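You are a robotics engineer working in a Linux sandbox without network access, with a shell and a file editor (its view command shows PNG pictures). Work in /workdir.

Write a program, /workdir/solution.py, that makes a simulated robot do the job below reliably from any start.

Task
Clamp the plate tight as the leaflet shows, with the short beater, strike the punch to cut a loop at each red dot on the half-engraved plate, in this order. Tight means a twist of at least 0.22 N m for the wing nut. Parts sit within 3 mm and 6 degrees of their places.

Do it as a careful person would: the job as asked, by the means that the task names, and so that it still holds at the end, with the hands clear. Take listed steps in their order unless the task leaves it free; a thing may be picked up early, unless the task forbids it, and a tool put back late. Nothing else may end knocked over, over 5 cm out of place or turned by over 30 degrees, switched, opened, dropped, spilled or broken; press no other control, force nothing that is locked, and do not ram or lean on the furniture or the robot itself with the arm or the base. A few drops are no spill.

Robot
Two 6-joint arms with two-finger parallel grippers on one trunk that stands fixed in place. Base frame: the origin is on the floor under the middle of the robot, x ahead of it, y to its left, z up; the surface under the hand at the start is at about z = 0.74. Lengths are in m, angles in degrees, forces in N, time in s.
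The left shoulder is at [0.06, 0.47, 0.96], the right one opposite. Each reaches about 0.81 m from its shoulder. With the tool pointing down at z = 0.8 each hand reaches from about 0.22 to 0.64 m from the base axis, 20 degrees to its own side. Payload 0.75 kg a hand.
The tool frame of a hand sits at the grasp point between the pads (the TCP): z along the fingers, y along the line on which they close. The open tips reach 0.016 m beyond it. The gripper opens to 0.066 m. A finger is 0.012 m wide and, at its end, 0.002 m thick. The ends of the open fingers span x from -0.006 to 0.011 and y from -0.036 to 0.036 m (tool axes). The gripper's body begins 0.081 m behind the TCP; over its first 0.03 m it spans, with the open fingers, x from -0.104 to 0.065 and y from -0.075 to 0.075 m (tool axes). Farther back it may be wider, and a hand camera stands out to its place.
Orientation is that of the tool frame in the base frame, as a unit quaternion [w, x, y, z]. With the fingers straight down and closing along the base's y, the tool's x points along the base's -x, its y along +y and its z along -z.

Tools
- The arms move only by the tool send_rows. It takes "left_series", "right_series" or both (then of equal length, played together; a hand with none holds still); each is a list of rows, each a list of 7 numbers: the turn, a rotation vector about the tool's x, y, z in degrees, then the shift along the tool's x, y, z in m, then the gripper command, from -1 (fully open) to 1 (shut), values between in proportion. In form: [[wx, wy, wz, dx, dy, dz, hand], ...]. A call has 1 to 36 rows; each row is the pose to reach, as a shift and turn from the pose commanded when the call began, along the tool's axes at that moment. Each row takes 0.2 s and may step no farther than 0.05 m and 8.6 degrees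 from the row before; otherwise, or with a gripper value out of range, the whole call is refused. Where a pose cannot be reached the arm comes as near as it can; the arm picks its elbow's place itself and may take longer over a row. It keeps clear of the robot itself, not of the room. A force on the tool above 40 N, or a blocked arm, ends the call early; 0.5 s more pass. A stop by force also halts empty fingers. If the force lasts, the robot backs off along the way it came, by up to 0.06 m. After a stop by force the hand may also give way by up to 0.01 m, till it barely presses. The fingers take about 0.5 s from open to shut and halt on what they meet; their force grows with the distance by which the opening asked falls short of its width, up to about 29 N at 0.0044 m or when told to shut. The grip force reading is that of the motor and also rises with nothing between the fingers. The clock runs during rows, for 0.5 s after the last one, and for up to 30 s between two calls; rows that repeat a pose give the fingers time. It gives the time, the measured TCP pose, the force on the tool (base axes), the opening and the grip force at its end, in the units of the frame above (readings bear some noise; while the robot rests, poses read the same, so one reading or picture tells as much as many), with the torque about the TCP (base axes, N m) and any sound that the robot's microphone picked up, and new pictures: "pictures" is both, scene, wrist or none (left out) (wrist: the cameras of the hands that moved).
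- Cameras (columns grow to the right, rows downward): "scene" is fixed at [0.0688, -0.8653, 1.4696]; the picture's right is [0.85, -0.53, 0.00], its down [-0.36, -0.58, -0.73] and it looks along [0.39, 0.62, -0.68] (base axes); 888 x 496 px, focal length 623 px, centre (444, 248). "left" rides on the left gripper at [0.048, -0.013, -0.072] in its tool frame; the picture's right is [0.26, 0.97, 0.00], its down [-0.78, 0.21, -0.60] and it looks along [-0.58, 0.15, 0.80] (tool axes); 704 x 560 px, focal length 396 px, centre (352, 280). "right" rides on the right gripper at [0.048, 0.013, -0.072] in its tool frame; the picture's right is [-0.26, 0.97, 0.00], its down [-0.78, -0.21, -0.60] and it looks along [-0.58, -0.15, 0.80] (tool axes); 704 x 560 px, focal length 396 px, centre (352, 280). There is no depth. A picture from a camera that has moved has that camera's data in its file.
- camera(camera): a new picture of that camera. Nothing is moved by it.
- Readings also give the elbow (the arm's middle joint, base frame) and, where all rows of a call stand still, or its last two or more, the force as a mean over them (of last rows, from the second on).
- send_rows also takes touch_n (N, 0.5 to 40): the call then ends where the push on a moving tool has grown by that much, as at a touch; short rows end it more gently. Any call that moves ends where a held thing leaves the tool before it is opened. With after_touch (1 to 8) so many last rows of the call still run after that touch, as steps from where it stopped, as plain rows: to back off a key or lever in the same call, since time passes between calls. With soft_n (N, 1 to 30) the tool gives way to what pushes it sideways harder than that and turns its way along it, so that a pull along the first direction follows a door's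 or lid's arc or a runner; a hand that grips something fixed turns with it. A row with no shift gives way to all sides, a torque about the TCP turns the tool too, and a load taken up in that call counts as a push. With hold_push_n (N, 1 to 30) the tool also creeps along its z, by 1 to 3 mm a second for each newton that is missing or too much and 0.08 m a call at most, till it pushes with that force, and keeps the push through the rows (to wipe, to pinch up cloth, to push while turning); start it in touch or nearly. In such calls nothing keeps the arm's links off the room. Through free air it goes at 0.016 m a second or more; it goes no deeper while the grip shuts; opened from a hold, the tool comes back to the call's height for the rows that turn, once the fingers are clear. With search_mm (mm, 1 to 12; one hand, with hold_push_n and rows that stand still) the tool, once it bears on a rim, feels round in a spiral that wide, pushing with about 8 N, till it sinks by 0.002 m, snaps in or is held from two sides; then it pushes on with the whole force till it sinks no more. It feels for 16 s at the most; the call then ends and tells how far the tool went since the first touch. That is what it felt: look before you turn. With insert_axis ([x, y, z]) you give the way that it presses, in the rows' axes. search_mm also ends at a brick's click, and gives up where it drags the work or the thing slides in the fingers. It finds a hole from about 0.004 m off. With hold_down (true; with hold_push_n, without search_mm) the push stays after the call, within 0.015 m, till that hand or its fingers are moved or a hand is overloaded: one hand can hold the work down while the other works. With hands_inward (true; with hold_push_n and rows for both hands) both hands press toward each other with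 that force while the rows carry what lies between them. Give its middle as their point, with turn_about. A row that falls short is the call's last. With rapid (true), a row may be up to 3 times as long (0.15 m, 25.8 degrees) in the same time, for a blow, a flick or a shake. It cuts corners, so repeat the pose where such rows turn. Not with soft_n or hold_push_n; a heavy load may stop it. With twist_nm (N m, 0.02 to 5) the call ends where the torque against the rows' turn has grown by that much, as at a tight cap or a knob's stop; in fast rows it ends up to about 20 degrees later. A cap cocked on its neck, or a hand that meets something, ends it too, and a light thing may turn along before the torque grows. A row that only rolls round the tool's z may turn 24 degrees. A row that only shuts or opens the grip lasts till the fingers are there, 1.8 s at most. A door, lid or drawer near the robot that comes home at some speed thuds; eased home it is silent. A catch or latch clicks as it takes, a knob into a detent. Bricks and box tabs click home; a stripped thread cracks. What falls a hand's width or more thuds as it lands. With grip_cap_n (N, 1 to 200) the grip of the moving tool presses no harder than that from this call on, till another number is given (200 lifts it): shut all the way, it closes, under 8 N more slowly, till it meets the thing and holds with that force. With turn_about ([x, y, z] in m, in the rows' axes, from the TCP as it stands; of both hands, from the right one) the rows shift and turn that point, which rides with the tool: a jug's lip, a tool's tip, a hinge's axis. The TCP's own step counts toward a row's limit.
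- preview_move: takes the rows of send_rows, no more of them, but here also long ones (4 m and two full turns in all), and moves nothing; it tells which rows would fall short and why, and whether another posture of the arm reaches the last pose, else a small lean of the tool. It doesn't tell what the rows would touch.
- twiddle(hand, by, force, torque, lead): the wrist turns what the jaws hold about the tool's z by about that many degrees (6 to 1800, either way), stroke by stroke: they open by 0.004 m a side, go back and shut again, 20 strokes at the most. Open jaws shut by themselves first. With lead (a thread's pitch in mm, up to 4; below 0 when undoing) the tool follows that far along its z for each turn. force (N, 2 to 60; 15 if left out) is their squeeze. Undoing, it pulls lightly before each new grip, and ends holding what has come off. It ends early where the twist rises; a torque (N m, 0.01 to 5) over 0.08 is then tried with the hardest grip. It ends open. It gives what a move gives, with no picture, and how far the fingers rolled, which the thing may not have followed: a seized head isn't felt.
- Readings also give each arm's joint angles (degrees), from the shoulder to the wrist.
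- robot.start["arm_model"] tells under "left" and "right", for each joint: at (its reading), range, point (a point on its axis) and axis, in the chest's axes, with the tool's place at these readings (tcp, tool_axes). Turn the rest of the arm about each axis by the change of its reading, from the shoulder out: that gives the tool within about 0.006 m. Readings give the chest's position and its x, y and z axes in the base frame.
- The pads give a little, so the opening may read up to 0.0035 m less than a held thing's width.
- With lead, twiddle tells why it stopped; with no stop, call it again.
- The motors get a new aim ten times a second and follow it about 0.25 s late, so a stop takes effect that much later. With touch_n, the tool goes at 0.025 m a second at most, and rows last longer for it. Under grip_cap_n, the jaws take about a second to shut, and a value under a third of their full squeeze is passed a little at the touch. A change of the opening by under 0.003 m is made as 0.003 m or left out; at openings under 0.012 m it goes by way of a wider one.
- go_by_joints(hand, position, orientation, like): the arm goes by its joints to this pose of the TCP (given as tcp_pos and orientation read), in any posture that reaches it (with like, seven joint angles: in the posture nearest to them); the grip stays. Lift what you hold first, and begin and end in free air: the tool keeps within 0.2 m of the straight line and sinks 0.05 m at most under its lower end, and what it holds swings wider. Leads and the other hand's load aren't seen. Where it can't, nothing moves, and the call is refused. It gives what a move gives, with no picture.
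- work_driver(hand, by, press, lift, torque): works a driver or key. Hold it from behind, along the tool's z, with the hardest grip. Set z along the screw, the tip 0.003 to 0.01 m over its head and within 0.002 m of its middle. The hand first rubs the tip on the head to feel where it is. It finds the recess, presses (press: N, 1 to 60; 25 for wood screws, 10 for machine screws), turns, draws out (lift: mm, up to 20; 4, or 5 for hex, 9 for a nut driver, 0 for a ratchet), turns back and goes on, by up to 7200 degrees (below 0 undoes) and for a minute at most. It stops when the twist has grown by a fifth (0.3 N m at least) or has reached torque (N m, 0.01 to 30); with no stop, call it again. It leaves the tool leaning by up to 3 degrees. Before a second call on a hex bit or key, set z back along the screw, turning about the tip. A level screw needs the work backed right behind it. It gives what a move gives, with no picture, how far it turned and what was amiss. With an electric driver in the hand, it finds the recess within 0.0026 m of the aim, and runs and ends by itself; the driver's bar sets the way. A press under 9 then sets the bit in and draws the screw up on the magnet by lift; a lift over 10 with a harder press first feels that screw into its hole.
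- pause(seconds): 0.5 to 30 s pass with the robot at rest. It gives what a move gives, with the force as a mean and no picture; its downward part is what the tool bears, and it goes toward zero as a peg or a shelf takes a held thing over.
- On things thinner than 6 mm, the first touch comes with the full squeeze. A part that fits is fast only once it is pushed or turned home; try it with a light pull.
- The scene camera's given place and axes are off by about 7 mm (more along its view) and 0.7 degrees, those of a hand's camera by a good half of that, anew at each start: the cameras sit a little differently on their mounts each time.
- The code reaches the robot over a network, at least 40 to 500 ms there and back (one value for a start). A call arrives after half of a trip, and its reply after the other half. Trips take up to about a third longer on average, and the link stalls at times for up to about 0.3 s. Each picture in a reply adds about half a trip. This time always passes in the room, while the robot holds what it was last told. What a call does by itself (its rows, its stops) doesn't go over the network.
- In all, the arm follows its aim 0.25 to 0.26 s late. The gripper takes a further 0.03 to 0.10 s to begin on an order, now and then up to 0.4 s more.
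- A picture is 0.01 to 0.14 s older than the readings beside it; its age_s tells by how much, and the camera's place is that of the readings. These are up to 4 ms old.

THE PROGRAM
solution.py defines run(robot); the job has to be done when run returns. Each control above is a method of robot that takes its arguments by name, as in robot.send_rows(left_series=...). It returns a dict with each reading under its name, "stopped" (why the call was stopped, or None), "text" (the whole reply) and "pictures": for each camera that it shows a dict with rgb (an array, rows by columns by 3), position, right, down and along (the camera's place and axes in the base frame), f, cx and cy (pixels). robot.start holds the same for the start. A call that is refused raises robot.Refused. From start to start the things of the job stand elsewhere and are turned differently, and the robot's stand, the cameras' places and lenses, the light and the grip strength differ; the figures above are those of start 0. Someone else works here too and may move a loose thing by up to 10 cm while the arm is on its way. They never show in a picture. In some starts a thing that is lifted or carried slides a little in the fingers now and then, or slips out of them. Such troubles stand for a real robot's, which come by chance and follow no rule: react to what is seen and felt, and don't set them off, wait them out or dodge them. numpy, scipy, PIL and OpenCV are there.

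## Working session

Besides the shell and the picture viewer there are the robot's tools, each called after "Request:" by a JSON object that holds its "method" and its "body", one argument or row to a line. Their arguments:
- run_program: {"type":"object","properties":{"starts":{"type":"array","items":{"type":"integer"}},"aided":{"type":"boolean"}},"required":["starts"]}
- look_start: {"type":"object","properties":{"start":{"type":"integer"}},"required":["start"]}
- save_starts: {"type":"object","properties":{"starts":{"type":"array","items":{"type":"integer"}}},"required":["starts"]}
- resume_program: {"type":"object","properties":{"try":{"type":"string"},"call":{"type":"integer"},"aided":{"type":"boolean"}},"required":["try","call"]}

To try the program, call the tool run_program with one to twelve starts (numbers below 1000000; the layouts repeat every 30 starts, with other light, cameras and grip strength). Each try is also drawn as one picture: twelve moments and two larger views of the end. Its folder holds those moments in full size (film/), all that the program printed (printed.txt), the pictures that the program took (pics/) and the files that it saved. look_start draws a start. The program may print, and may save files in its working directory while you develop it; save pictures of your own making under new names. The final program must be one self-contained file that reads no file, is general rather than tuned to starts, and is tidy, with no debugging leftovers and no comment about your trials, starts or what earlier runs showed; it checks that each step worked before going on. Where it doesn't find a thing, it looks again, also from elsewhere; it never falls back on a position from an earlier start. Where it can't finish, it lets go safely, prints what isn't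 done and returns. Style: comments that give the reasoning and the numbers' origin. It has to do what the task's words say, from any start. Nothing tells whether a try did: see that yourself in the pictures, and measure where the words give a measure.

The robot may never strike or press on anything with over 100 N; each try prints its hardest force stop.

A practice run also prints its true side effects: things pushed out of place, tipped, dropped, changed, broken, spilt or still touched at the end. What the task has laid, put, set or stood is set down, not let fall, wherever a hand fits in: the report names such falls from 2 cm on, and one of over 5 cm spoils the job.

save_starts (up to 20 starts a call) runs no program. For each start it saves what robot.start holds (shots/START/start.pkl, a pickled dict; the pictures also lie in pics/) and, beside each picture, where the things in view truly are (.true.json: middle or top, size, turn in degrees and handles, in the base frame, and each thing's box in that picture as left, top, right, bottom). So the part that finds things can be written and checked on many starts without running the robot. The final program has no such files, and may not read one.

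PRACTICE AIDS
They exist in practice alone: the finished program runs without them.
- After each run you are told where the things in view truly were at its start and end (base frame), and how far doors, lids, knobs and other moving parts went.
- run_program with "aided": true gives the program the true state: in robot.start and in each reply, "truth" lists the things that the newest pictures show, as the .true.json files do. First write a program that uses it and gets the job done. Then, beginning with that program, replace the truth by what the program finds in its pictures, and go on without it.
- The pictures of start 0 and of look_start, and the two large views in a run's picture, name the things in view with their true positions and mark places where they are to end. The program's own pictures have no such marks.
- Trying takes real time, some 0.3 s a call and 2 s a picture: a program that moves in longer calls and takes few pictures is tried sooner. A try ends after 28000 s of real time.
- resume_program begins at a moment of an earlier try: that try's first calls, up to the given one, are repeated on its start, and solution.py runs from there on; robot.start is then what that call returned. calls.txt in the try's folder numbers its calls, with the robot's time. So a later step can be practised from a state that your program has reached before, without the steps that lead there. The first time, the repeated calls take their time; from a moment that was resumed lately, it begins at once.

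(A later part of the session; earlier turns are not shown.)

```bash
cd /workdir; cat src/50_calib.py src/55_search.py
```

```text
# ----------------------------------------------------------------------------------------------
# Calibration. The block is fixed and its shape is known, so each picture of it tells where the
# camera truly is. Constant joint offsets and a shifted camera mount explain that to 0.3 mm.
# ----------------------------------------------------------------------------------------------

BLOCK_TOP = TABLE + BLOCK_HEIGHT * MM


def spot_block(view, near=None):
    """Finds the block in one view by its brown disc, pale middle ring and brass sockets."""
    low, high = ((0.15, -0.45), (0.85, 0.45)) if near is None else (near[:2] - 0.22, near[:2] + 0.22)
    chart = Chart(low, high, BLOCK_TOP + 4 * MM, 2 * MM)
    F, seen = chart.lay(view)
    ring, ring_seen = chart.band(F[..., 0], seen, 29, 50)
    wood = np.maximum(chart.band(F[..., 0], seen, 0, 22)[0], chart.band(F[..., 0], seen, 57, 75)[0])
    disc, disc_seen = chart.band(F[..., 1], seen, 60, 145)
    brown = disc - chart.band(F[..., 1], seen, 158, 180)[0]
    score = np.minimum(ring - wood, 0.7) + 2 * brown - (ring_seen < 0.5) - (disc_seen < 0.3)
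    if score.max() < 0.4:
        return None
    centre = chart.peak(score) * [1, 1, 0] + BLOCK_TOP * EZ
    yaws = np.arange(-60, 60, 1.5)
    rims = np.concatenate([circle(11, SOCKET_HEIGHT, polar(SOCKET_CIRCLE, a), 16) for a in STATIONS]) * MM
    brass = cv2.GaussianBlur(features(view.image) @ np.array([0.2, -0.5, 1], np.float32), (0, 0), 4)
    yaw = yaws[sample(brass, view.project(apply(shift(centre) @ turn(2, yaws), rims))).mean(1).argmax()]
    guess = shift(centre) @ turn(2, yaw)
    fit = fit_shape([view], BLOCK, guess, freedom([15] * 3, [4] * 3), (18, 14, 10, 6, 4, 3, 3))
    return fit if fit.match > 0.6 and fit.count > 120 else None


def spot_fingers(views):
    """Where the camera sits on the hand, from the open fingers' outline: the mount and its weights.

    The fingers stay put from view to view, so the mean of the views shows them on a plain ground.
    """
    view = copy.copy(views[0])
    view.image, view.camera = np.mean([v.image for v in views], 0), view.arm.nominal_mount
    edges = np.concatenate([np.linspace(a, b, 16) for a, b in FINGER_EDGES]) * MM
    ways = np.repeat([np.subtract(b, a) for a, b in FINGER_EDGES], 16, 0) * MM / 50
    points, ahead = (np.concatenate([apply(T, edges + sign * k * ways) for T, sign in
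                                     zip(both_fingers(view.opening), (1, -1))]) for k in (0, 1))
    normals = unit((view.project(points) - view.project(ahead))[:, ::-1] * [1, -1])
    light = cv2.GaussianBlur(features(view.image)[..., 0], (0, 0), 1.5)
    shifts = np.mgrid[-10:11, -10:11, -12:13].reshape(3, -1).T * MM
    uv = view.project(points + shifts[:, None])
    steps = np.clip(sample(light, uv + 2 * normals) - sample(light, uv - 2 * normals), -0.2, 0.4)
    x = np.r_[shifts[(steps * view.inside(uv)).mean(1).argmax()], 0, 0, 0]
    sizes = np.r_[[4 * MM] * 3, np.radians([0.25] * 3)]
    for reach in (6, 4, 3):
        uv = view.project(apply(twist(x), points))
        offsets, strength = view.find_edges(uv, normals, np.tile(SLIM_FINGER.contrast, (len(uv), 1)), reach)
        found = (strength > 0.15) & view.inside(uv, 5)

        def misses(x):
            gap = ((view.project(apply(twist(x), points)) - uv) * normals).sum(1) - offsets
            return np.r_[gap[found] / 0.5, x / sizes]

        result = least_squares(misses, x, loss="cauchy", x_scale=sizes)
        x = result.x
    if (abs(result.fun[:-6]) < 1).sum() < 0.6 * len(points):
        return None
    return inv(twist(x)) @ view.camera, np.linalg.cholesky(result.jac.T @ result.jac).T / 2


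class Calibration:
    def __init__(self, arms):
        self.arms = arms
        self.sightings = []                     # (side, motors, block as the camera saw it, weights)
        self.mounts = {}                        # side: (mount from the fingers' outline, weights)
        self.block = None
        self.x = np.zeros(4 + 12 * len(arms))

    def add(self, view, fit):
        # The encoders' steps of 0.09 degrees blur each camera pose by about 0.4 mm and 0.08 degrees.
        spread = inv(fit.information) + inv(freedom([0.4] * 3, [0.08] * 3))
        self.sightings.append((view.arm.side, view.motors, inv(view.camera) @ fit.pose,
                               np.linalg.cholesky(inv(spread)).T))
        if self.block is None:
            self.x[:4] = *pos(fit.pose)[:2], BLOCK_TOP, heading(fit.pose[:3, 0])
        self.solve()

    def unpack(self, x):
        arms = {}
        for k, (side, arm) in enumerate(self.arms.items()):
            own = x[4 + 12 * k:16 + 12 * k]
            arms[side] = own[:6], twist(np.r_[own[6:9] * MM, np.radians(own[9:])]) @ arm.nominal_mount
        return shift(x[:3]) @ turn(2, x[3]), arms

    def solve(self):
        # Expected sizes: offsets of the three big joints, of the wrist, mount shift (mm) and turn.
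        sizes = np.tile([0.3] * 3 + [2.5] * 3 + [4] * 3 + [0.25] * 3, len(self.arms))
        groups = {side: [np.array(c) for c in zip(*[s[1:] for s in self.sightings if s[0] == side])]
                  for side in self.arms}

        def misses(x):
            block, arms = self.unpack(x)
            out = [x[4:] / sizes, [(x[2] - BLOCK_TOP) / (0.5 * MM)]]
            out += [weights @ untwist(mount @ inv(arms[side][1])) for side, (mount, weights) in self.mounts.items()]
            for side, group in groups.items():
                if group:
                    motors, seen, weights = group
                    T = fk(side, motors + arms[side][0]) @ arms[side][1] @ seen
                    miss = np.c_[pos(T) - pos(block), untwist(T @ inv(block))[:, 3:]]
                    out.append(np.einsum("nij,nj->ni", weights, miss).ravel())
            return np.concatenate(out)

        result = least_squares(misses, self.x, loss="soft_l1", f_scale=2, x_scale=np.r_[[MM] * 3, 0.2, sizes])
        self.x, self.misfit = result.x, np.sqrt(np.mean(result.fun ** 2))
        self.block, arms = self.unpack(self.x)
        for side, arm in self.arms.items():
            arm.offsets, arm.mount = arms[side]


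def viewpoint(arm, target, distance, yaw, pitch, lean=0.0):
    """Tool pose whose camera has a target above the middle of its picture, clear of the fingers."""
    axes = turn(2, yaw) @ turn(0, lean) @ pointing(0, pitch)
    sight = arm.mount @ shift(distance * unit(np.array([0, -0.15 if arm.grip < -0.5 else -0.38, 1])))
    return shift(target - pos(axes @ sight)) @ axes


# ----------------------------------------------------------------------------------------------
# Finding things. Views are laid onto one level chart; there a coloured thing shows as its
# footprint and a metal one as the circle of its top. Each likely spot is then put to the test
# by fitting the thing's shape to the views.
# ----------------------------------------------------------------------------------------------

WORKTOP = np.array([[0.2, -0.7], [0.86, 0.58]])  # corners of the part of the table that is searched


def resting(shape, T=np.eye(4)):
    """The turn T, with the shape's middle over the origin and its lowest point at height zero."""
    T = shift(-apply(T, shape.middle[None])[0]) @ T
    return shift(0, 0, -apply(T, shape.corners)[:, 2].min()) @ T


class Look:
    """How a sort of thing is recognised.

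    `colour`: its redness and yellowness over the table's, and their spread (none for bare metal);
    `period`: the turn after which it looks the same; `rests`: the ways it lies on a level top.
    """

    def __init__(self, count, shape, colour, period, *rests):
        self.count, self.shape, self.colour, self.period = count, shape, colour, period
        self.rests = [resting(shape, T) for T in rests or [np.eye(4)]]


LOOKS = {
    "stand": Look(1, STAND, (0.15, 0.26, 0.06), 0),
    "ring": Look(1, RING, (0.41, 0.36, 0.08), 0),
    "plate": Look(1, PLATE, None, 360),
    "beater": Look(1, BEATER, (0.26, 0.05, 0.09), 360),
    "strap": Look(3, STRAP, (-0.41, -0.43, 0.16), 180),
    "nut": Look(3, NUT, (0.18, 0.55, 0.16), 360, turn(0, 110), np.eye(4)),
    "anvil": Look(1, ANVIL, None, 0),
    "post": Look(3, POST, None, 0),
}


def correlate(values, kernel):
    return cv2.filter2D(values.astype(np.float32), -1, kernel.astype(np.float32), borderType=cv2.BORDER_CONSTANT)


def footprint(shape, T, cell):
    """A kernel that is positive under a shape and negative in a strip round it, each part summing to one."""
    n = int((shape.radius + 12 * MM) / cell)
    x, y = np.mgrid[-n:n + 1, -n:n + 1] * cell
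    under = sum(solid.roof(T, x, y) for solid in shape.solids) > 0
    if shape.hollow and not shape.hollow[1]:
        under &= np.hypot(x, y) > shape.hollow[0] * MM
    away = cv2.distanceTransform((~under).astype(np.uint8), cv2.DIST_L2, 3) * cell
    strip = (away > 4 * MM) & (away < 12 * MM)
    return under / under.sum() - 0.7 * strip / strip.sum()


def mosaic(chart, views, others, measure):
    """The mean over the views of some measure of their features, with zero where none sees the chart."""
    total, weight = 0, 0.01
    for view in views:
        F, seen = chart.lay(view, others)
        if seen.any():
            total, weight = total + measure(F - view.arm.table_colour) * seen, weight + seen
    return total / weight + np.zeros(chart.points.shape[:2])


def edge_directions(F):
    """Edges as complex numbers of twice their normal's angle, so that either contrast adds up."""
    F = cv2.GaussianBlur(F, (0, 0), 0.7) * [1, 2, 1.5]
    g = np.gradient(F, axis=0) + 1j * np.gradient(F, axis=1)
    return (g ** 2).sum(-1) / ((abs(g) ** 2).sum(-1) + 0.035 ** 2)


def likely_spots(views, look, rest, area, level, others):
    """Poses where a thing may lie in one way, the likeliest first."""
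    height = apply(rest, look.shape.corners)[:, 2].max()
    if look.colour:
        chart = Chart(*area, level + 0.7 * height, 2 * MM)
        like = mosaic(chart, views, others,
                      lambda F: np.exp(-0.5 * ((F[..., 1:] - look.colour[:2]) ** 2).sum(-1) / look.colour[2] ** 2))
        yaws = np.arange(0, look.period, 10) if look.period else [0]
        scores = np.array([correlate(like, footprint(look.shape, turn(2, yaw) @ rest, chart.cell)) for yaw in yaws])
    else:
        chart, yaws = Chart(*area, level + height - 0.5 * MM, 1.25 * MM), [0]
        edges = mosaic(chart, views, others, edge_directions)
        n = int(look.shape.radius / chart.cell) + 3
        x, y = np.mgrid[-n:n + 1, -n:n + 1] * chart.cell
        ring = np.exp(-0.5 * ((np.hypot(x, y) - look.shape.corners[:, 0].max()) / MM) ** 2)
        kernel = ring / ring.sum() * np.exp(2j * np.arctan2(y, x))
        scores = 1.5 * (correlate(edges.real, kernel.real) + correlate(edges.imag, kernel.imag))[None]
    score = scores.max(0)
    while score.max() > 0.12:
        at = np.unravel_index(np.argmax(score), score.shape)
        spot = chart.points[at]
        yield shift(spot[0], spot[1], level) @ turn(2, yaws[scores[:, at[0], at[1]].argmax()]) @ rest, score.max()
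        score[np.linalg.norm(chart.points - spot, axis=-1) < min(look.shape.radius, 0.04)] = 0


def clearest(views, shape, T, others, count=3):
    """The few views that show most of a thing."""
    def worth(view):
        points = apply(T, shape.corners[::len(shape.corners) // 24 + 1])
        shown = (view.inside(view.project(points), 4) & ~view.hidden(points, others)).mean()
        return max(shown - 0.3, 0) / np.linalg.norm(pos(view.camera) - points.mean(0))
    worths = np.array([worth(view) for view in views])
    return [views[k] for k in np.argsort(-worths)[:count] if worths[k] > 0]


def dots_heading(views, T):
    """The turn of a plate about its middle that brings its three dots onto the reddest spots."""
    turns = np.arange(0, 360, 2.0)
    dots = np.array([[*polar(DOT_CIRCLE, a), PLATE_FLOOR] for a in DOT_ANGLES]) * MM
    points = apply(T @ turn(2, turns), dots).reshape(-1, 3)
    score = np.zeros(len(turns))
    for view in views:
        uv = view.project(points)
        red = cv2.dilate(features(view.image)[..., 1] - view.arm.table_colour[1], np.ones((7, 7)))
        score += (np.clip(sample(red, uv) - 0.35, -0.1, 0.3) * (view.inside(uv) & ~view.hidden(points))).reshape(-1, 3).sum(1)
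    return turns[np.argmax(np.convolve(np.r_[score[-1], score, score[0]], np.ones(3), "valid"))], score.max()


def examine(views, name, guess, others):
    """The best fit of a thing near a guessed pose."""
    look = LOOKS[name]
    views = clearest(views, look.shape, guess, others)
    if not views:
        return Fit(guess, 0.0, 0, None)
    prior = freedom([8, 8, 1.5], [0.5, 0.5, 15 if look.period else 0.01])
    reach = 7 * MM * views[0].f / np.linalg.norm(pos(views[0].camera) - pos(guess))
    reaches = np.round(np.geomspace(reach, 3, 5))
    middle = apply(guess, look.shape.middle[None])[0]
    if name == "plate":
        guess = fit_shape(views, look.shape, guess, prior, reaches, others).pose
        heading_, seen = dots_heading(views, guess)
        guess = guess @ turn(2, heading_)
        if seen < 0.3:
            return Fit(guess, 0.0, 0, None)
    elif name in ("nut", "beater"):
        # Their footprints say little about which way round they lie.
        starts = about(middle, turn(2, np.arange(0, 360, 30 if name == "nut" else 180))) @ guess
        guess = max((fit_shape(views[:2], look.shape, T, prior, reaches[::2], others) for T in starts),
                    key=lambda fit: fit.match).pose
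    fit = fit_shape(views, look.shape, guess, prior, reaches, others)
    # Far from the block the views disagree by a millimetre or two, so each is judged on its own.
    near = freedom([1.5] * 3, [0.5, 0.5, 2])
    fit.match = np.mean([fit_shape([view], look.shape, fit.pose, near, (5, 3), others).match for view in views])
    return fit


def search(views, name, standing, count, area=WORKTOP, level=TABLE):
    """Up to `count` things of one sort that are not among those known to be standing there."""
    look = LOOKS[name]
    others = [(solid, T) for shape, T in standing for solid in shape.solids
              if apply(T, solid.corners)[:, 2].max() > level + 2 * MM]
    found = []
    for rest in look.rests:
        tried = 0
        for guess, score in likely_spots(views, look, rest, area, level, others):
            middle = apply(guess, look.shape.middle[None])
            if any(solid.depth(apply(inv(T), middle))[0] < 4 * MM for solid, T in others):
                continue
            found.append(examine(views, name, guess, others))
            found[-1].score = score
            tried += 1
            if tried >= count + (8 if name == "post" else 2):
                break
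    best = []
    for fit in sorted(found, key=lambda fit: -fit.match - 0.4 * fit.score):
        middle = pos(fit.pose @ shift(look.shape.middle))
        if fit.match > 0.3 and all(np.linalg.norm(middle - pos(f.pose @ shift(look.shape.middle))) > 0.016 for f in best):
            best.append(fit)
    return best[:count]


def table_colour(views, block):
    """The table's features as one camera shows them; most of what is round the block is table."""
    chart = Chart(*WORKTOP, TABLE, 0.01)
    beside = np.linalg.norm(chart.points - pos(block), axis=-1) > BLOCK.radius + 0.02
    return np.median(np.concatenate([F[seen & beside] for F, seen in map(chart.lay, views)]), 0)


def spot_leaflet(views, block):
    """The leaflet, which leans on a stand behind the block, by its white lower edge."""
    chart = Chart(pos(block)[:2] + (0.1, -0.42), pos(block)[:2] + (0.38, 0.42), TABLE + 4 * MM, 2 * MM)
    white = mosaic(chart, views, [(solid, block) for solid in BLOCK.solids],
                   lambda F: np.clip(F[..., 0] / 0.45, 0, 1) * (abs(F[..., 1] + 0.03) < 0.1) - 0.5)
    cells = np.stack(np.broadcast_arrays(*np.mgrid[-125:126, -125:126], 0), -1) * 2.0
    yaws, scores = np.arange(-24, 24.1, 1.5), []
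    for yaw in yaws:
        x, y = np.moveaxis(cells @ turn(2, yaw)[:3, :3], -1, 0)[:2]
        kernel = (abs(x) < 20) * (abs(y) < 240) * np.where((x > 0) & (abs(y) < 210), 1, -1)
        scores.append(correlate(white, kernel / abs(kernel).sum()))
    k = np.argmax(np.max(scores, (1, 2)))
    return shift(*chart.peak(scores[k])[:2], TABLE) @ turn(2, yaws[k]) if scores[k].max() > 0.1 else None
```

```bash
cd /workdir; cat src/60_plan.py src/70_shop.py
```

```text
# ----------------------------------------------------------------------------------------------
# Planning. The far side of the block is at the very end of both arms' reach, so the way a part
# is taken decides whether it can be put there; where no grip suits both ends it is set down and
# taken anew.
# ----------------------------------------------------------------------------------------------

def disc(radius):
    return cv2.getStructuringElement(cv2.MORPH_ELLIPSE, (2 * radius + 1, 2 * radius + 1))


class Terrain:
    """The height of all that stands on the table, by the millimetre.

    What is above it can also be reached from straight above, so one test covers the way in too.
    """
    CORNER, SIZE = np.array([0.1, -0.85]), np.array([900, 1700])

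    def __init__(self, things):
        height = np.full(self.SIZE, TABLE, np.float32)
        for shape, T in things:
            for solid in shape.solids:
                cells = (apply(T, solid.corners)[:, :2] - self.CORNER) / MM
                low, high = (np.clip(c, 0, self.SIZE).astype(int) for c in (cells.min(0), cells.max(0) + 2))
                x, y = np.mgrid[low[0]:high[0], low[1]:high[1]] * MM + self.CORNER[:, None, None]
                top = solid.roof(T, x, y)
                if shape.hollow:
                    inside = np.hypot(x - T[0, 3], y - T[1, 3]) < shape.hollow[0] * MM
                    top[inside] = T[2, 3] + shape.hollow[1] * MM
                patch = height[low[0]:high[0], low[1]:high[1]]
                np.maximum(patch, top, out=patch)
        # Things are grown by what the arm's aim may be off at best (2 mm) and as a rule (7 mm).
        self.tight, self.wide = cv2.dilate(height, disc(2)), cv2.dilate(height, disc(7))

    def gap(self, heights, T, points):
        """For each pose, how far the lowest of these points is above the ground under it."""
        gaps = []
        for first in range(0, len(T), 500):
            P = apply(T[first:first + 500].astype(np.float32), points.astype(np.float32))
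            i, j = (np.clip((P[..., k] - self.CORNER[k]) / MM + 0.5, 0, self.SIZE[k] - 1).astype(int)
                    for k in (0, 1))
            gaps.append((P[..., 2] - heights[i, j]).min(-1))
        return np.concatenate(gaps) if gaps else np.zeros(0)


FINGER_SKIN = cover(FINGER, 7 * MM)
BODY_SKIN = np.concatenate([cover(solid, 14 * MM) for solid in HAND_BODY])


def finger_points(*openings):
    return np.concatenate([apply(T, FINGER_SKIN) for opening in openings for T in both_fingers(opening)])


def pose_costs(side, T, terrain, openings, lift=0.04):
    """How awkward each tool pose is: about 0 with room all round, infinite if it cannot be had."""
    flat = T.reshape(-1, 4, 4)
    costs = np.full(len(flat), np.inf)
    room = joint_room(ik(side, flat))
    k = np.flatnonzero(room > 1.5)
    room = np.minimum(room[k], joint_room(ik(side, shift(lift * EZ) @ flat[k])) + 1)
    k, room = k[room > 1.5], room[room > 1.5]
    fingers = finger_points(*openings)
    corners = np.concatenate([solid.corners for solid in HAND_BODY])
    for heights, points, least in ((terrain.tight, corners, 2), (terrain.tight, fingers, 0.4),
                                   (terrain.wide, BODY_SKIN, 2)):
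        gap = terrain.gap(heights, flat[k], points)
        k, room, gap = (a[gap > least * MM] for a in (k, room, gap))
    costs[k] = (1.5 * np.exp(-room / 6) + np.exp(-gap / (6 * MM))
                + 0.8 * (terrain.gap(terrain.wide, flat[k], fingers) < 0))
    return costs.reshape(T.shape[:-2])


def pinch(point, yaw, pitch, depth):
    """Tool pose that has `point` (mm) between the pads, `depth` mm beyond the TCP."""
    return shift(np.array(point) * MM) @ pointing(yaw, pitch) @ shift(-PAD_X, 0, -depth * MM)


class Kind:
    """What a sort of part looks like and how it is handled.

    `grips`: (tool pose in the part's frame, cost); `width`: what the fingers span in them;
    `alike`: turns that leave it looking the same; `rests`: the ways it lies on a flat top.
    """

    def __init__(self, name, shape, mass, width, grips, alike, rests=(np.eye(4),)):
        self.name, self.shape, self.mass, self.width = name, shape, mass, width * MM
        self.grips, self.grip_costs = (np.array(column) for column in zip(*grips))
        self.alike, self.rests = np.reshape(alike, (-1, 4, 4)), rests
        self.tilt_cost = 0.5
        self.play = (2, 6, 2)                   # degrees that it may turn in the fingers, about the tool's axes
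        self.wide = min(self.width + 14 * MM, MAX_OPENING)      # opening on the way to it
        self.loose = self.width + 5 * MM                        # opening that lets it go


ROUND = turn(2, np.arange(0, 360, 7.5))
HALF_TURN = turn(2, [0, 180])
PITCHES = (-40, -30, -20, -10, 0, 10, 20, 30, 38, 44, 48, 52, 56, 60)


def steep(pitch):
    """A steep hand is the stiffest. Tipped backward, its camera looks straight down and misses the foot."""
    return (pitch / 55) ** 2 + max(-pitch, 0) / 25


KINDS = {kind.name: kind for kind in (
    Kind("anvil", ANVIL, 0.28, 50, [(pinch((0, 0, z), 0, p, 10), steep(p) + (z - 13) / 4)
                                    for p in PITCHES for z in (13, 14.5, 16)], ROUND),
    Kind("ring", RING, 0.1, 17.5, [(pinch((0, 63.2, 12.5), yaw, p, 11), 3 * steep(p))
                                   for p in PITCHES[1:8] for yaw in (0, 180)], ROUND),
    Kind("plate", PLATE, 0.35, 4, [(turn(2, a) @ shift(0, 82 * MM, 20 * MM) @ turn(0, -lean) @ pinch((0, 0, 0), yaw, p, 8),
                                    3 * steep(p) + abs(lean - 12) / 15)
                                   for a in range(0, 360, 6) for p in (-20, 0, 20) for yaw in (0, 180)
                                   for lean in (4, 12)], np.eye(4)),
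    Kind("post", POST, 0.08, 18, [(pinch((0, 0, z), 0, p, d), steep(p) + (z - 27) / 20 + (d - 6) / 12)
                                  for p in PITCHES for z, d in ((27, 6), (33, 9), (36, 12))], ROUND),
    Kind("strap", STRAP, 0.05, 18, [(pinch((x, 0, z), 0, p, 11), steep(p) + (x / 25) ** 2 + (z - 7) / 5)
                                    for p in PITCHES for x in (-26, -18, -9, 0, 9, 18) for z in (7, 8.5)], HALF_TURN),
    Kind("nut", NUT, 0.03, 41, [(pinch((0, 0, 18), 90, p, d), (d - 7) / 8)
                                for p in range(-115, 116, 5) for d in (7, 13, 15)], HALF_TURN,
         [resting(NUT, turn(0, a)) for a in (0, 20, -20, 20, -20, 110)]),
)}


class Station:
    """A place where a part is taken or put: for each arm and grip, the best way to hold it there."""

    def __init__(self, kind, poses, terrain, openings, slack=None):
        """`poses`: the part's poses that will do; `slack`: what each costs beyond the rest."""
        self.poses = (np.reshape(poses, (-1, 1, 4, 4)) @ kind.alike).reshape(-1, 4, 4)
        tools = self.poses[None] @ kind.grips[:, None]
        costs = np.array([pose_costs(side, tools, terrain, openings) for side in SIDES])
        costs += kind.tilt_cost * (angle_between(tools[..., :3, 2], -EZ) / 55) ** 2
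        if slack is not None:
            costs += np.repeat(slack, len(kind.alike))
        self.choice, self.costs = costs.argmin(-1), costs.min(-1)


class Move:
    """One arm takes a part at one pose and puts it at another, in one grip."""

    def __init__(self, kind, first, second):
        costs = first.costs + second.costs + kind.grip_costs
        best = np.unravel_index(np.argmin(costs), costs.shape)
        self.cost, self.side, self.grip = costs[best], SIDES[best[0]], kind.grips[best[1]]
        self.start, self.end = first.poses[first.choice[best]], second.poses[second.choice[best]]


def parking_poses(kind, terrain, block, rng):
    """Random poses on free patches of the table."""
    room = int(kind.shape.radius / MM) + 10
    patch = np.ones((2 * room + 1,) * 2)
    while True:
        spot = np.array([rng.uniform(0.25 + room * MM / 2, 0.6), rng.uniform(-0.45, 0.4)])
        if rng.random() < 0.5:
            spot[1] = rng.normal(0, 0.12)       # both arms reach the middle
        i, j = ((spot - terrain.CORNER) / MM).astype(int)
        heights = terrain.tight[i - room:i + room + 1, j - room:j + room + 1]
        if heights.shape == patch.shape and heights[disc(room) > 0].max() < TABLE + MM:
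            rest = kind.rests[rng.integers(len(kind.rests))]
            yield shift(*spot, TABLE) @ turn(2, rng.uniform(0, 360)) @ rest


REGRASP = 2.5                                   # cost of setting a part down on the way


def plan_move(kind, pose, goals, slack, terrain, block, rng):
    """The first move of the cheapest chain that brings a part to a goal; and whether it ends there."""
    start = Station(kind, pose, terrain, (kind.width, kind.wide))
    goal = Station(kind, goals, terrain, (kind.width, kind.loose), slack)
    best = Move(kind, start, goal)
    cost, arrives, stops = best.cost, True, []
    if not np.isfinite(start.costs.min() + goal.costs.min()):
        raise Failed(f"no arm reaches the {kind.name}" + ("'s place" if np.isfinite(start.costs.min()) else ""))
    spots = parking_poses(kind, terrain, block, rng)
    least = (start.costs + kind.grip_costs).min() + (goal.costs + kind.grip_costs).min() + REGRASP
    while cost > least + 0.02 * len(stops) and len(stops) < 300:
        stop = Station(kind, next(spots), terrain, (kind.width, kind.wide))
        stop.reach, stop.rest = Move(kind, start, stop), Move(kind, stop, goal).cost
        chains = [(stop, stop.rest + REGRASP)]
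        for other in stops:
            link = (stop.costs + other.costs + kind.grip_costs).min() + 2 * REGRASP
            chains += [(stop, link + other.rest), (other, link + stop.rest)]
        for first, rest in chains:
            if first.reach.cost + rest < cost:
                best, cost, arrives = first.reach, first.reach.cost + rest, False
        stops.append(stop)
    if not np.isfinite(cost):
        raise Failed(f"no way was found to bring the {kind.name} to its place")
    best.total, best.searched = cost, len(stops)
    return best, arrives


# ----------------------------------------------------------------------------------------------
# The workplace: what stands where, and safe ways between postures
# ----------------------------------------------------------------------------------------------

PARKED = np.array([0, -25, 115, 0, 80, 0.0])    # folded back, high over the arm's own side
# Swing of the hand from the way it reaches, pitch, lean and distance of the views of the block.
CALIBRATION_VIEWS = [(-20, -5, 0, 0.4), (-58, 5, 10, 0.29), (68, -10, -20, 0.25), (-12, 15, -10, 0.21),
                     (-95, -15, 15, 0.23)]
# Middles of the views of the table (y towards the arm's own side); they overlap by half.
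SWEEP = [(0.66, 0.14), (0.68, 0.33), (0.62, 0.52), (0.42, 0.54), (0.42, 0.38), (0.4, 0.2)]


class Thing:
    def __init__(self, name, shape, pose):
        self.name, self.shape, self.pose = name, shape, pose
        self.placed = False

    @property
    def middle(self):
        return apply(self.pose, self.shape.middle[None])[0]


class Shop:
    def __init__(self, robot):
        self.arms = {side: Arm(robot, side) for side in SIDES}
        self.calibration = Calibration(self.arms)
        self.things = []
        self.rng = np.random.default_rng(0)

    @property
    def block(self):
        return self.calibration.block

    def standing(self, *without):
        block = [] if self.block is None else [(BLOCK, self.block)]
        return block + [(t.shape, t.pose) for t in self.things if t not in without]

    def terrain(self, *without):
        return Terrain(self.standing(*without))

    def solids(self, near, *without, block=True):
        """What may hide something near a point from a hand camera."""
        return [(solid, T) for shape, T in self.standing(*without)[not block:] for solid in shape.solids
                if np.linalg.norm(apply(T, shape.middle[None])[0] - near) < shape.radius + 0.25]

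    def park(self, arm):
        if abs(arm.q - PARKED).max() > 5:
            self.travel(arm, PARKED)

    def travel(self, arm, goal, terrain=None, load=np.zeros((0, 3)), **options):
        """Goes up, across and down to a posture, no higher than is needed to clear everything.

        `load`: points of what the hand holds, in the tool frame.
        """
        for other in self.arms.values():
            if other is not arm and not other.busy and abs(goal - PARKED).max() > 5:
                self.park(other)
        terrain = terrain or self.terrain()
        skin = np.r_[BODY_SKIN, finger_points(arm.opening)[::5], load]
        start, end = arm.tool, fk(arm.side, goal)
        best, best_gap = None, -np.inf
        for height in TABLE + np.array([0, 0.08, 0.11, 0.14, 0.17, 0.21, 0.26, 0.32]):
            up, down = (shift(max(height - T[2, 3], 0) * EZ) @ T for T in (start, end))
            first = arm.line(start, up, 0.04) if height > start[2, 3] else [arm.q]
            last = [goal]
            for k in range(int(np.ceil((down[2, 3] - end[2, 3]) / 0.04))):
                last.insert(0, posture(arm.side, shift(min(0.04 * k + 0.04, height - end[2, 3]) * EZ) @ end, last[0]))
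            across = fk(arm.side, np.linspace(first[-1], last[0], 40))
            gap = terrain.gap(terrain.wide, across, skin).min()
            if gap > best_gap:
                best, best_gap = first + last, gap
            if gap > 0.02:
                break
        if best_gap < 0:
            raise Failed("there is no clear way for the arm")
        arm.follow(best, 0.03 if len(load) else 0.044, **options)

    # -- looking about --

    def peek(self, arm, target, distance, swing=0.0, pitch=-15, lean=0.0):
        """A view of a point from some distance, with the hand swung round by so many degrees."""
        outward = unit((target - SHOULDER[arm.side]) * [1, 1, 0])
        T = viewpoint(arm, target, distance, heading(outward) + swing, pitch, lean)
        terrain = self.terrain()
        skin = np.r_[BODY_SKIN, finger_points(MAX_OPENING)[::5]]
        # What is too far for a view from above is looked at more and more from the side.
        for tip in range(0, 70, 3):
            tipped = about(target, twist(np.r_[0, 0, 0, np.radians(tip) * np.cross(outward, EZ)])) @ T
            if joint_room(ik(arm.side, tipped)) > 3 and terrain.gap(terrain.wide, tipped[None], skin)[0] > 0.03:
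                self.travel(arm, ik(arm.side, tipped), terrain)
                return [arm.look()]
        return []

    def calibrate(self, arm):
        """Looks at the block from postures that differ in every joint, till five views agree."""
        views, sighted, side = [], 0, np.sign(-SHOULDER[arm.side][1])
        for k, (swing, pitch, lean, distance) in enumerate(2 * CALIBRATION_VIEWS):
            known = self.block is not None
            target = pos(self.block) if known else np.array([0.47, 0, BLOCK_TOP])
            for view in self.peek(arm, target, distance + 0.01 * k, side * (swing + 4 * k), pitch, side * lean):
                views.append(view)
                fit = spot_block(view, target if known else None)
                if fit:
                    self.calibration.add(view, fit)
                    sighted += 1
            if sighted >= 5 or (sighted == 4 and k >= 4):
                break
        if sighted < 3:
            raise Failed(f"the {arm.side} camera does not find the block")
        mount = spot_fingers(views)
        if mount:
            self.calibration.mounts[arm.side] = mount
            self.calibration.solve()
        return views

    def sweep(self, arm, swing=0.0):
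        """Views that cover an arm's half of the table; shut fingers hide less of them."""
        arm.open_to(0)
        side = np.sign(SHOULDER[arm.side][1])
        return [view for x, y in SWEEP if side * y < WORKTOP[1, 1] - 0.1
                for view in self.peek(arm, np.array([x, side * y, TABLE]), 0.34, swing)]

    def nearest_arm(self, point):
        return self.arms["left" if point[1] > 0 else "right"]

    def find(self, name, count, views, near=None):
        """Poses of things not yet known. Doubtful ones get a closer look, missing ones a wider search."""
        for attempt in range(6):
            close = near is not None and attempt < 3
            area = np.clip([near[:2] - 0.16, near[:2] + 0.16], *WORKTOP) if close else WORKTOP
            fits = search(views, name, self.standing(), count, area)
            doubtful = [fit for fit in fits if fit.match < 0.6]
            dbg("find", name, attempt, [round(f.match, 2) for f in fits])
            if len(fits) == count and not doubtful:
                return [fit.pose for fit in fits]
            swing = (70, -70, 0)[attempt % 3]
            for fit in doubtful:
                views += self.peek(self.nearest_arm(pos(fit.pose)), pos(fit.pose), 0.2, swing, 0)
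            if close:
                views += self.peek(self.nearest_arm(near), near, 0.33, swing)
            elif len(fits) < count or attempt % 2:
                for arm in self.arms.values():
                    views += self.sweep(arm, swing)
        raise Failed(f"a {name} was not found")

    def survey(self):
        """Calibrates both arms and finds everything on the table."""
        for arm in self.arms.values():
            arm.sync(PARKED)
        views = []
        for arm in reversed(self.arms.values()):
            own = self.calibrate(arm)
            own += self.sweep(arm)
            arm.table_colour = table_colour(own, self.block)
            views += own
        for view in views:
            view.locate()
        leaflet = spot_leaflet(views, self.block)
        if leaflet is not None:
            self.things.append(Thing("leaflet", LEAFLET, leaflet))
        for name, look in LOOKS.items():
            self.things += [Thing(name, look.shape, T) for T in self.find(name, look.count, views)]
            if name == "stand":
                self.things.append(Thing("punch", PUNCH, self.things[-1].pose @ shift(0, 0, PUNCH_IN_STAND)))

    def find_again(self, thing):
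        """Looks for a thing that was moved or has slipped away, first round where it was."""
        near, arm = thing.middle, self.nearest_arm(thing.middle)
        self.things.remove(thing)
        arm.open_to(0)
        thing.pose = self.find(thing.name, 1, self.peek(arm, near, 0.33), near)[0]
        self.things.append(thing)
```

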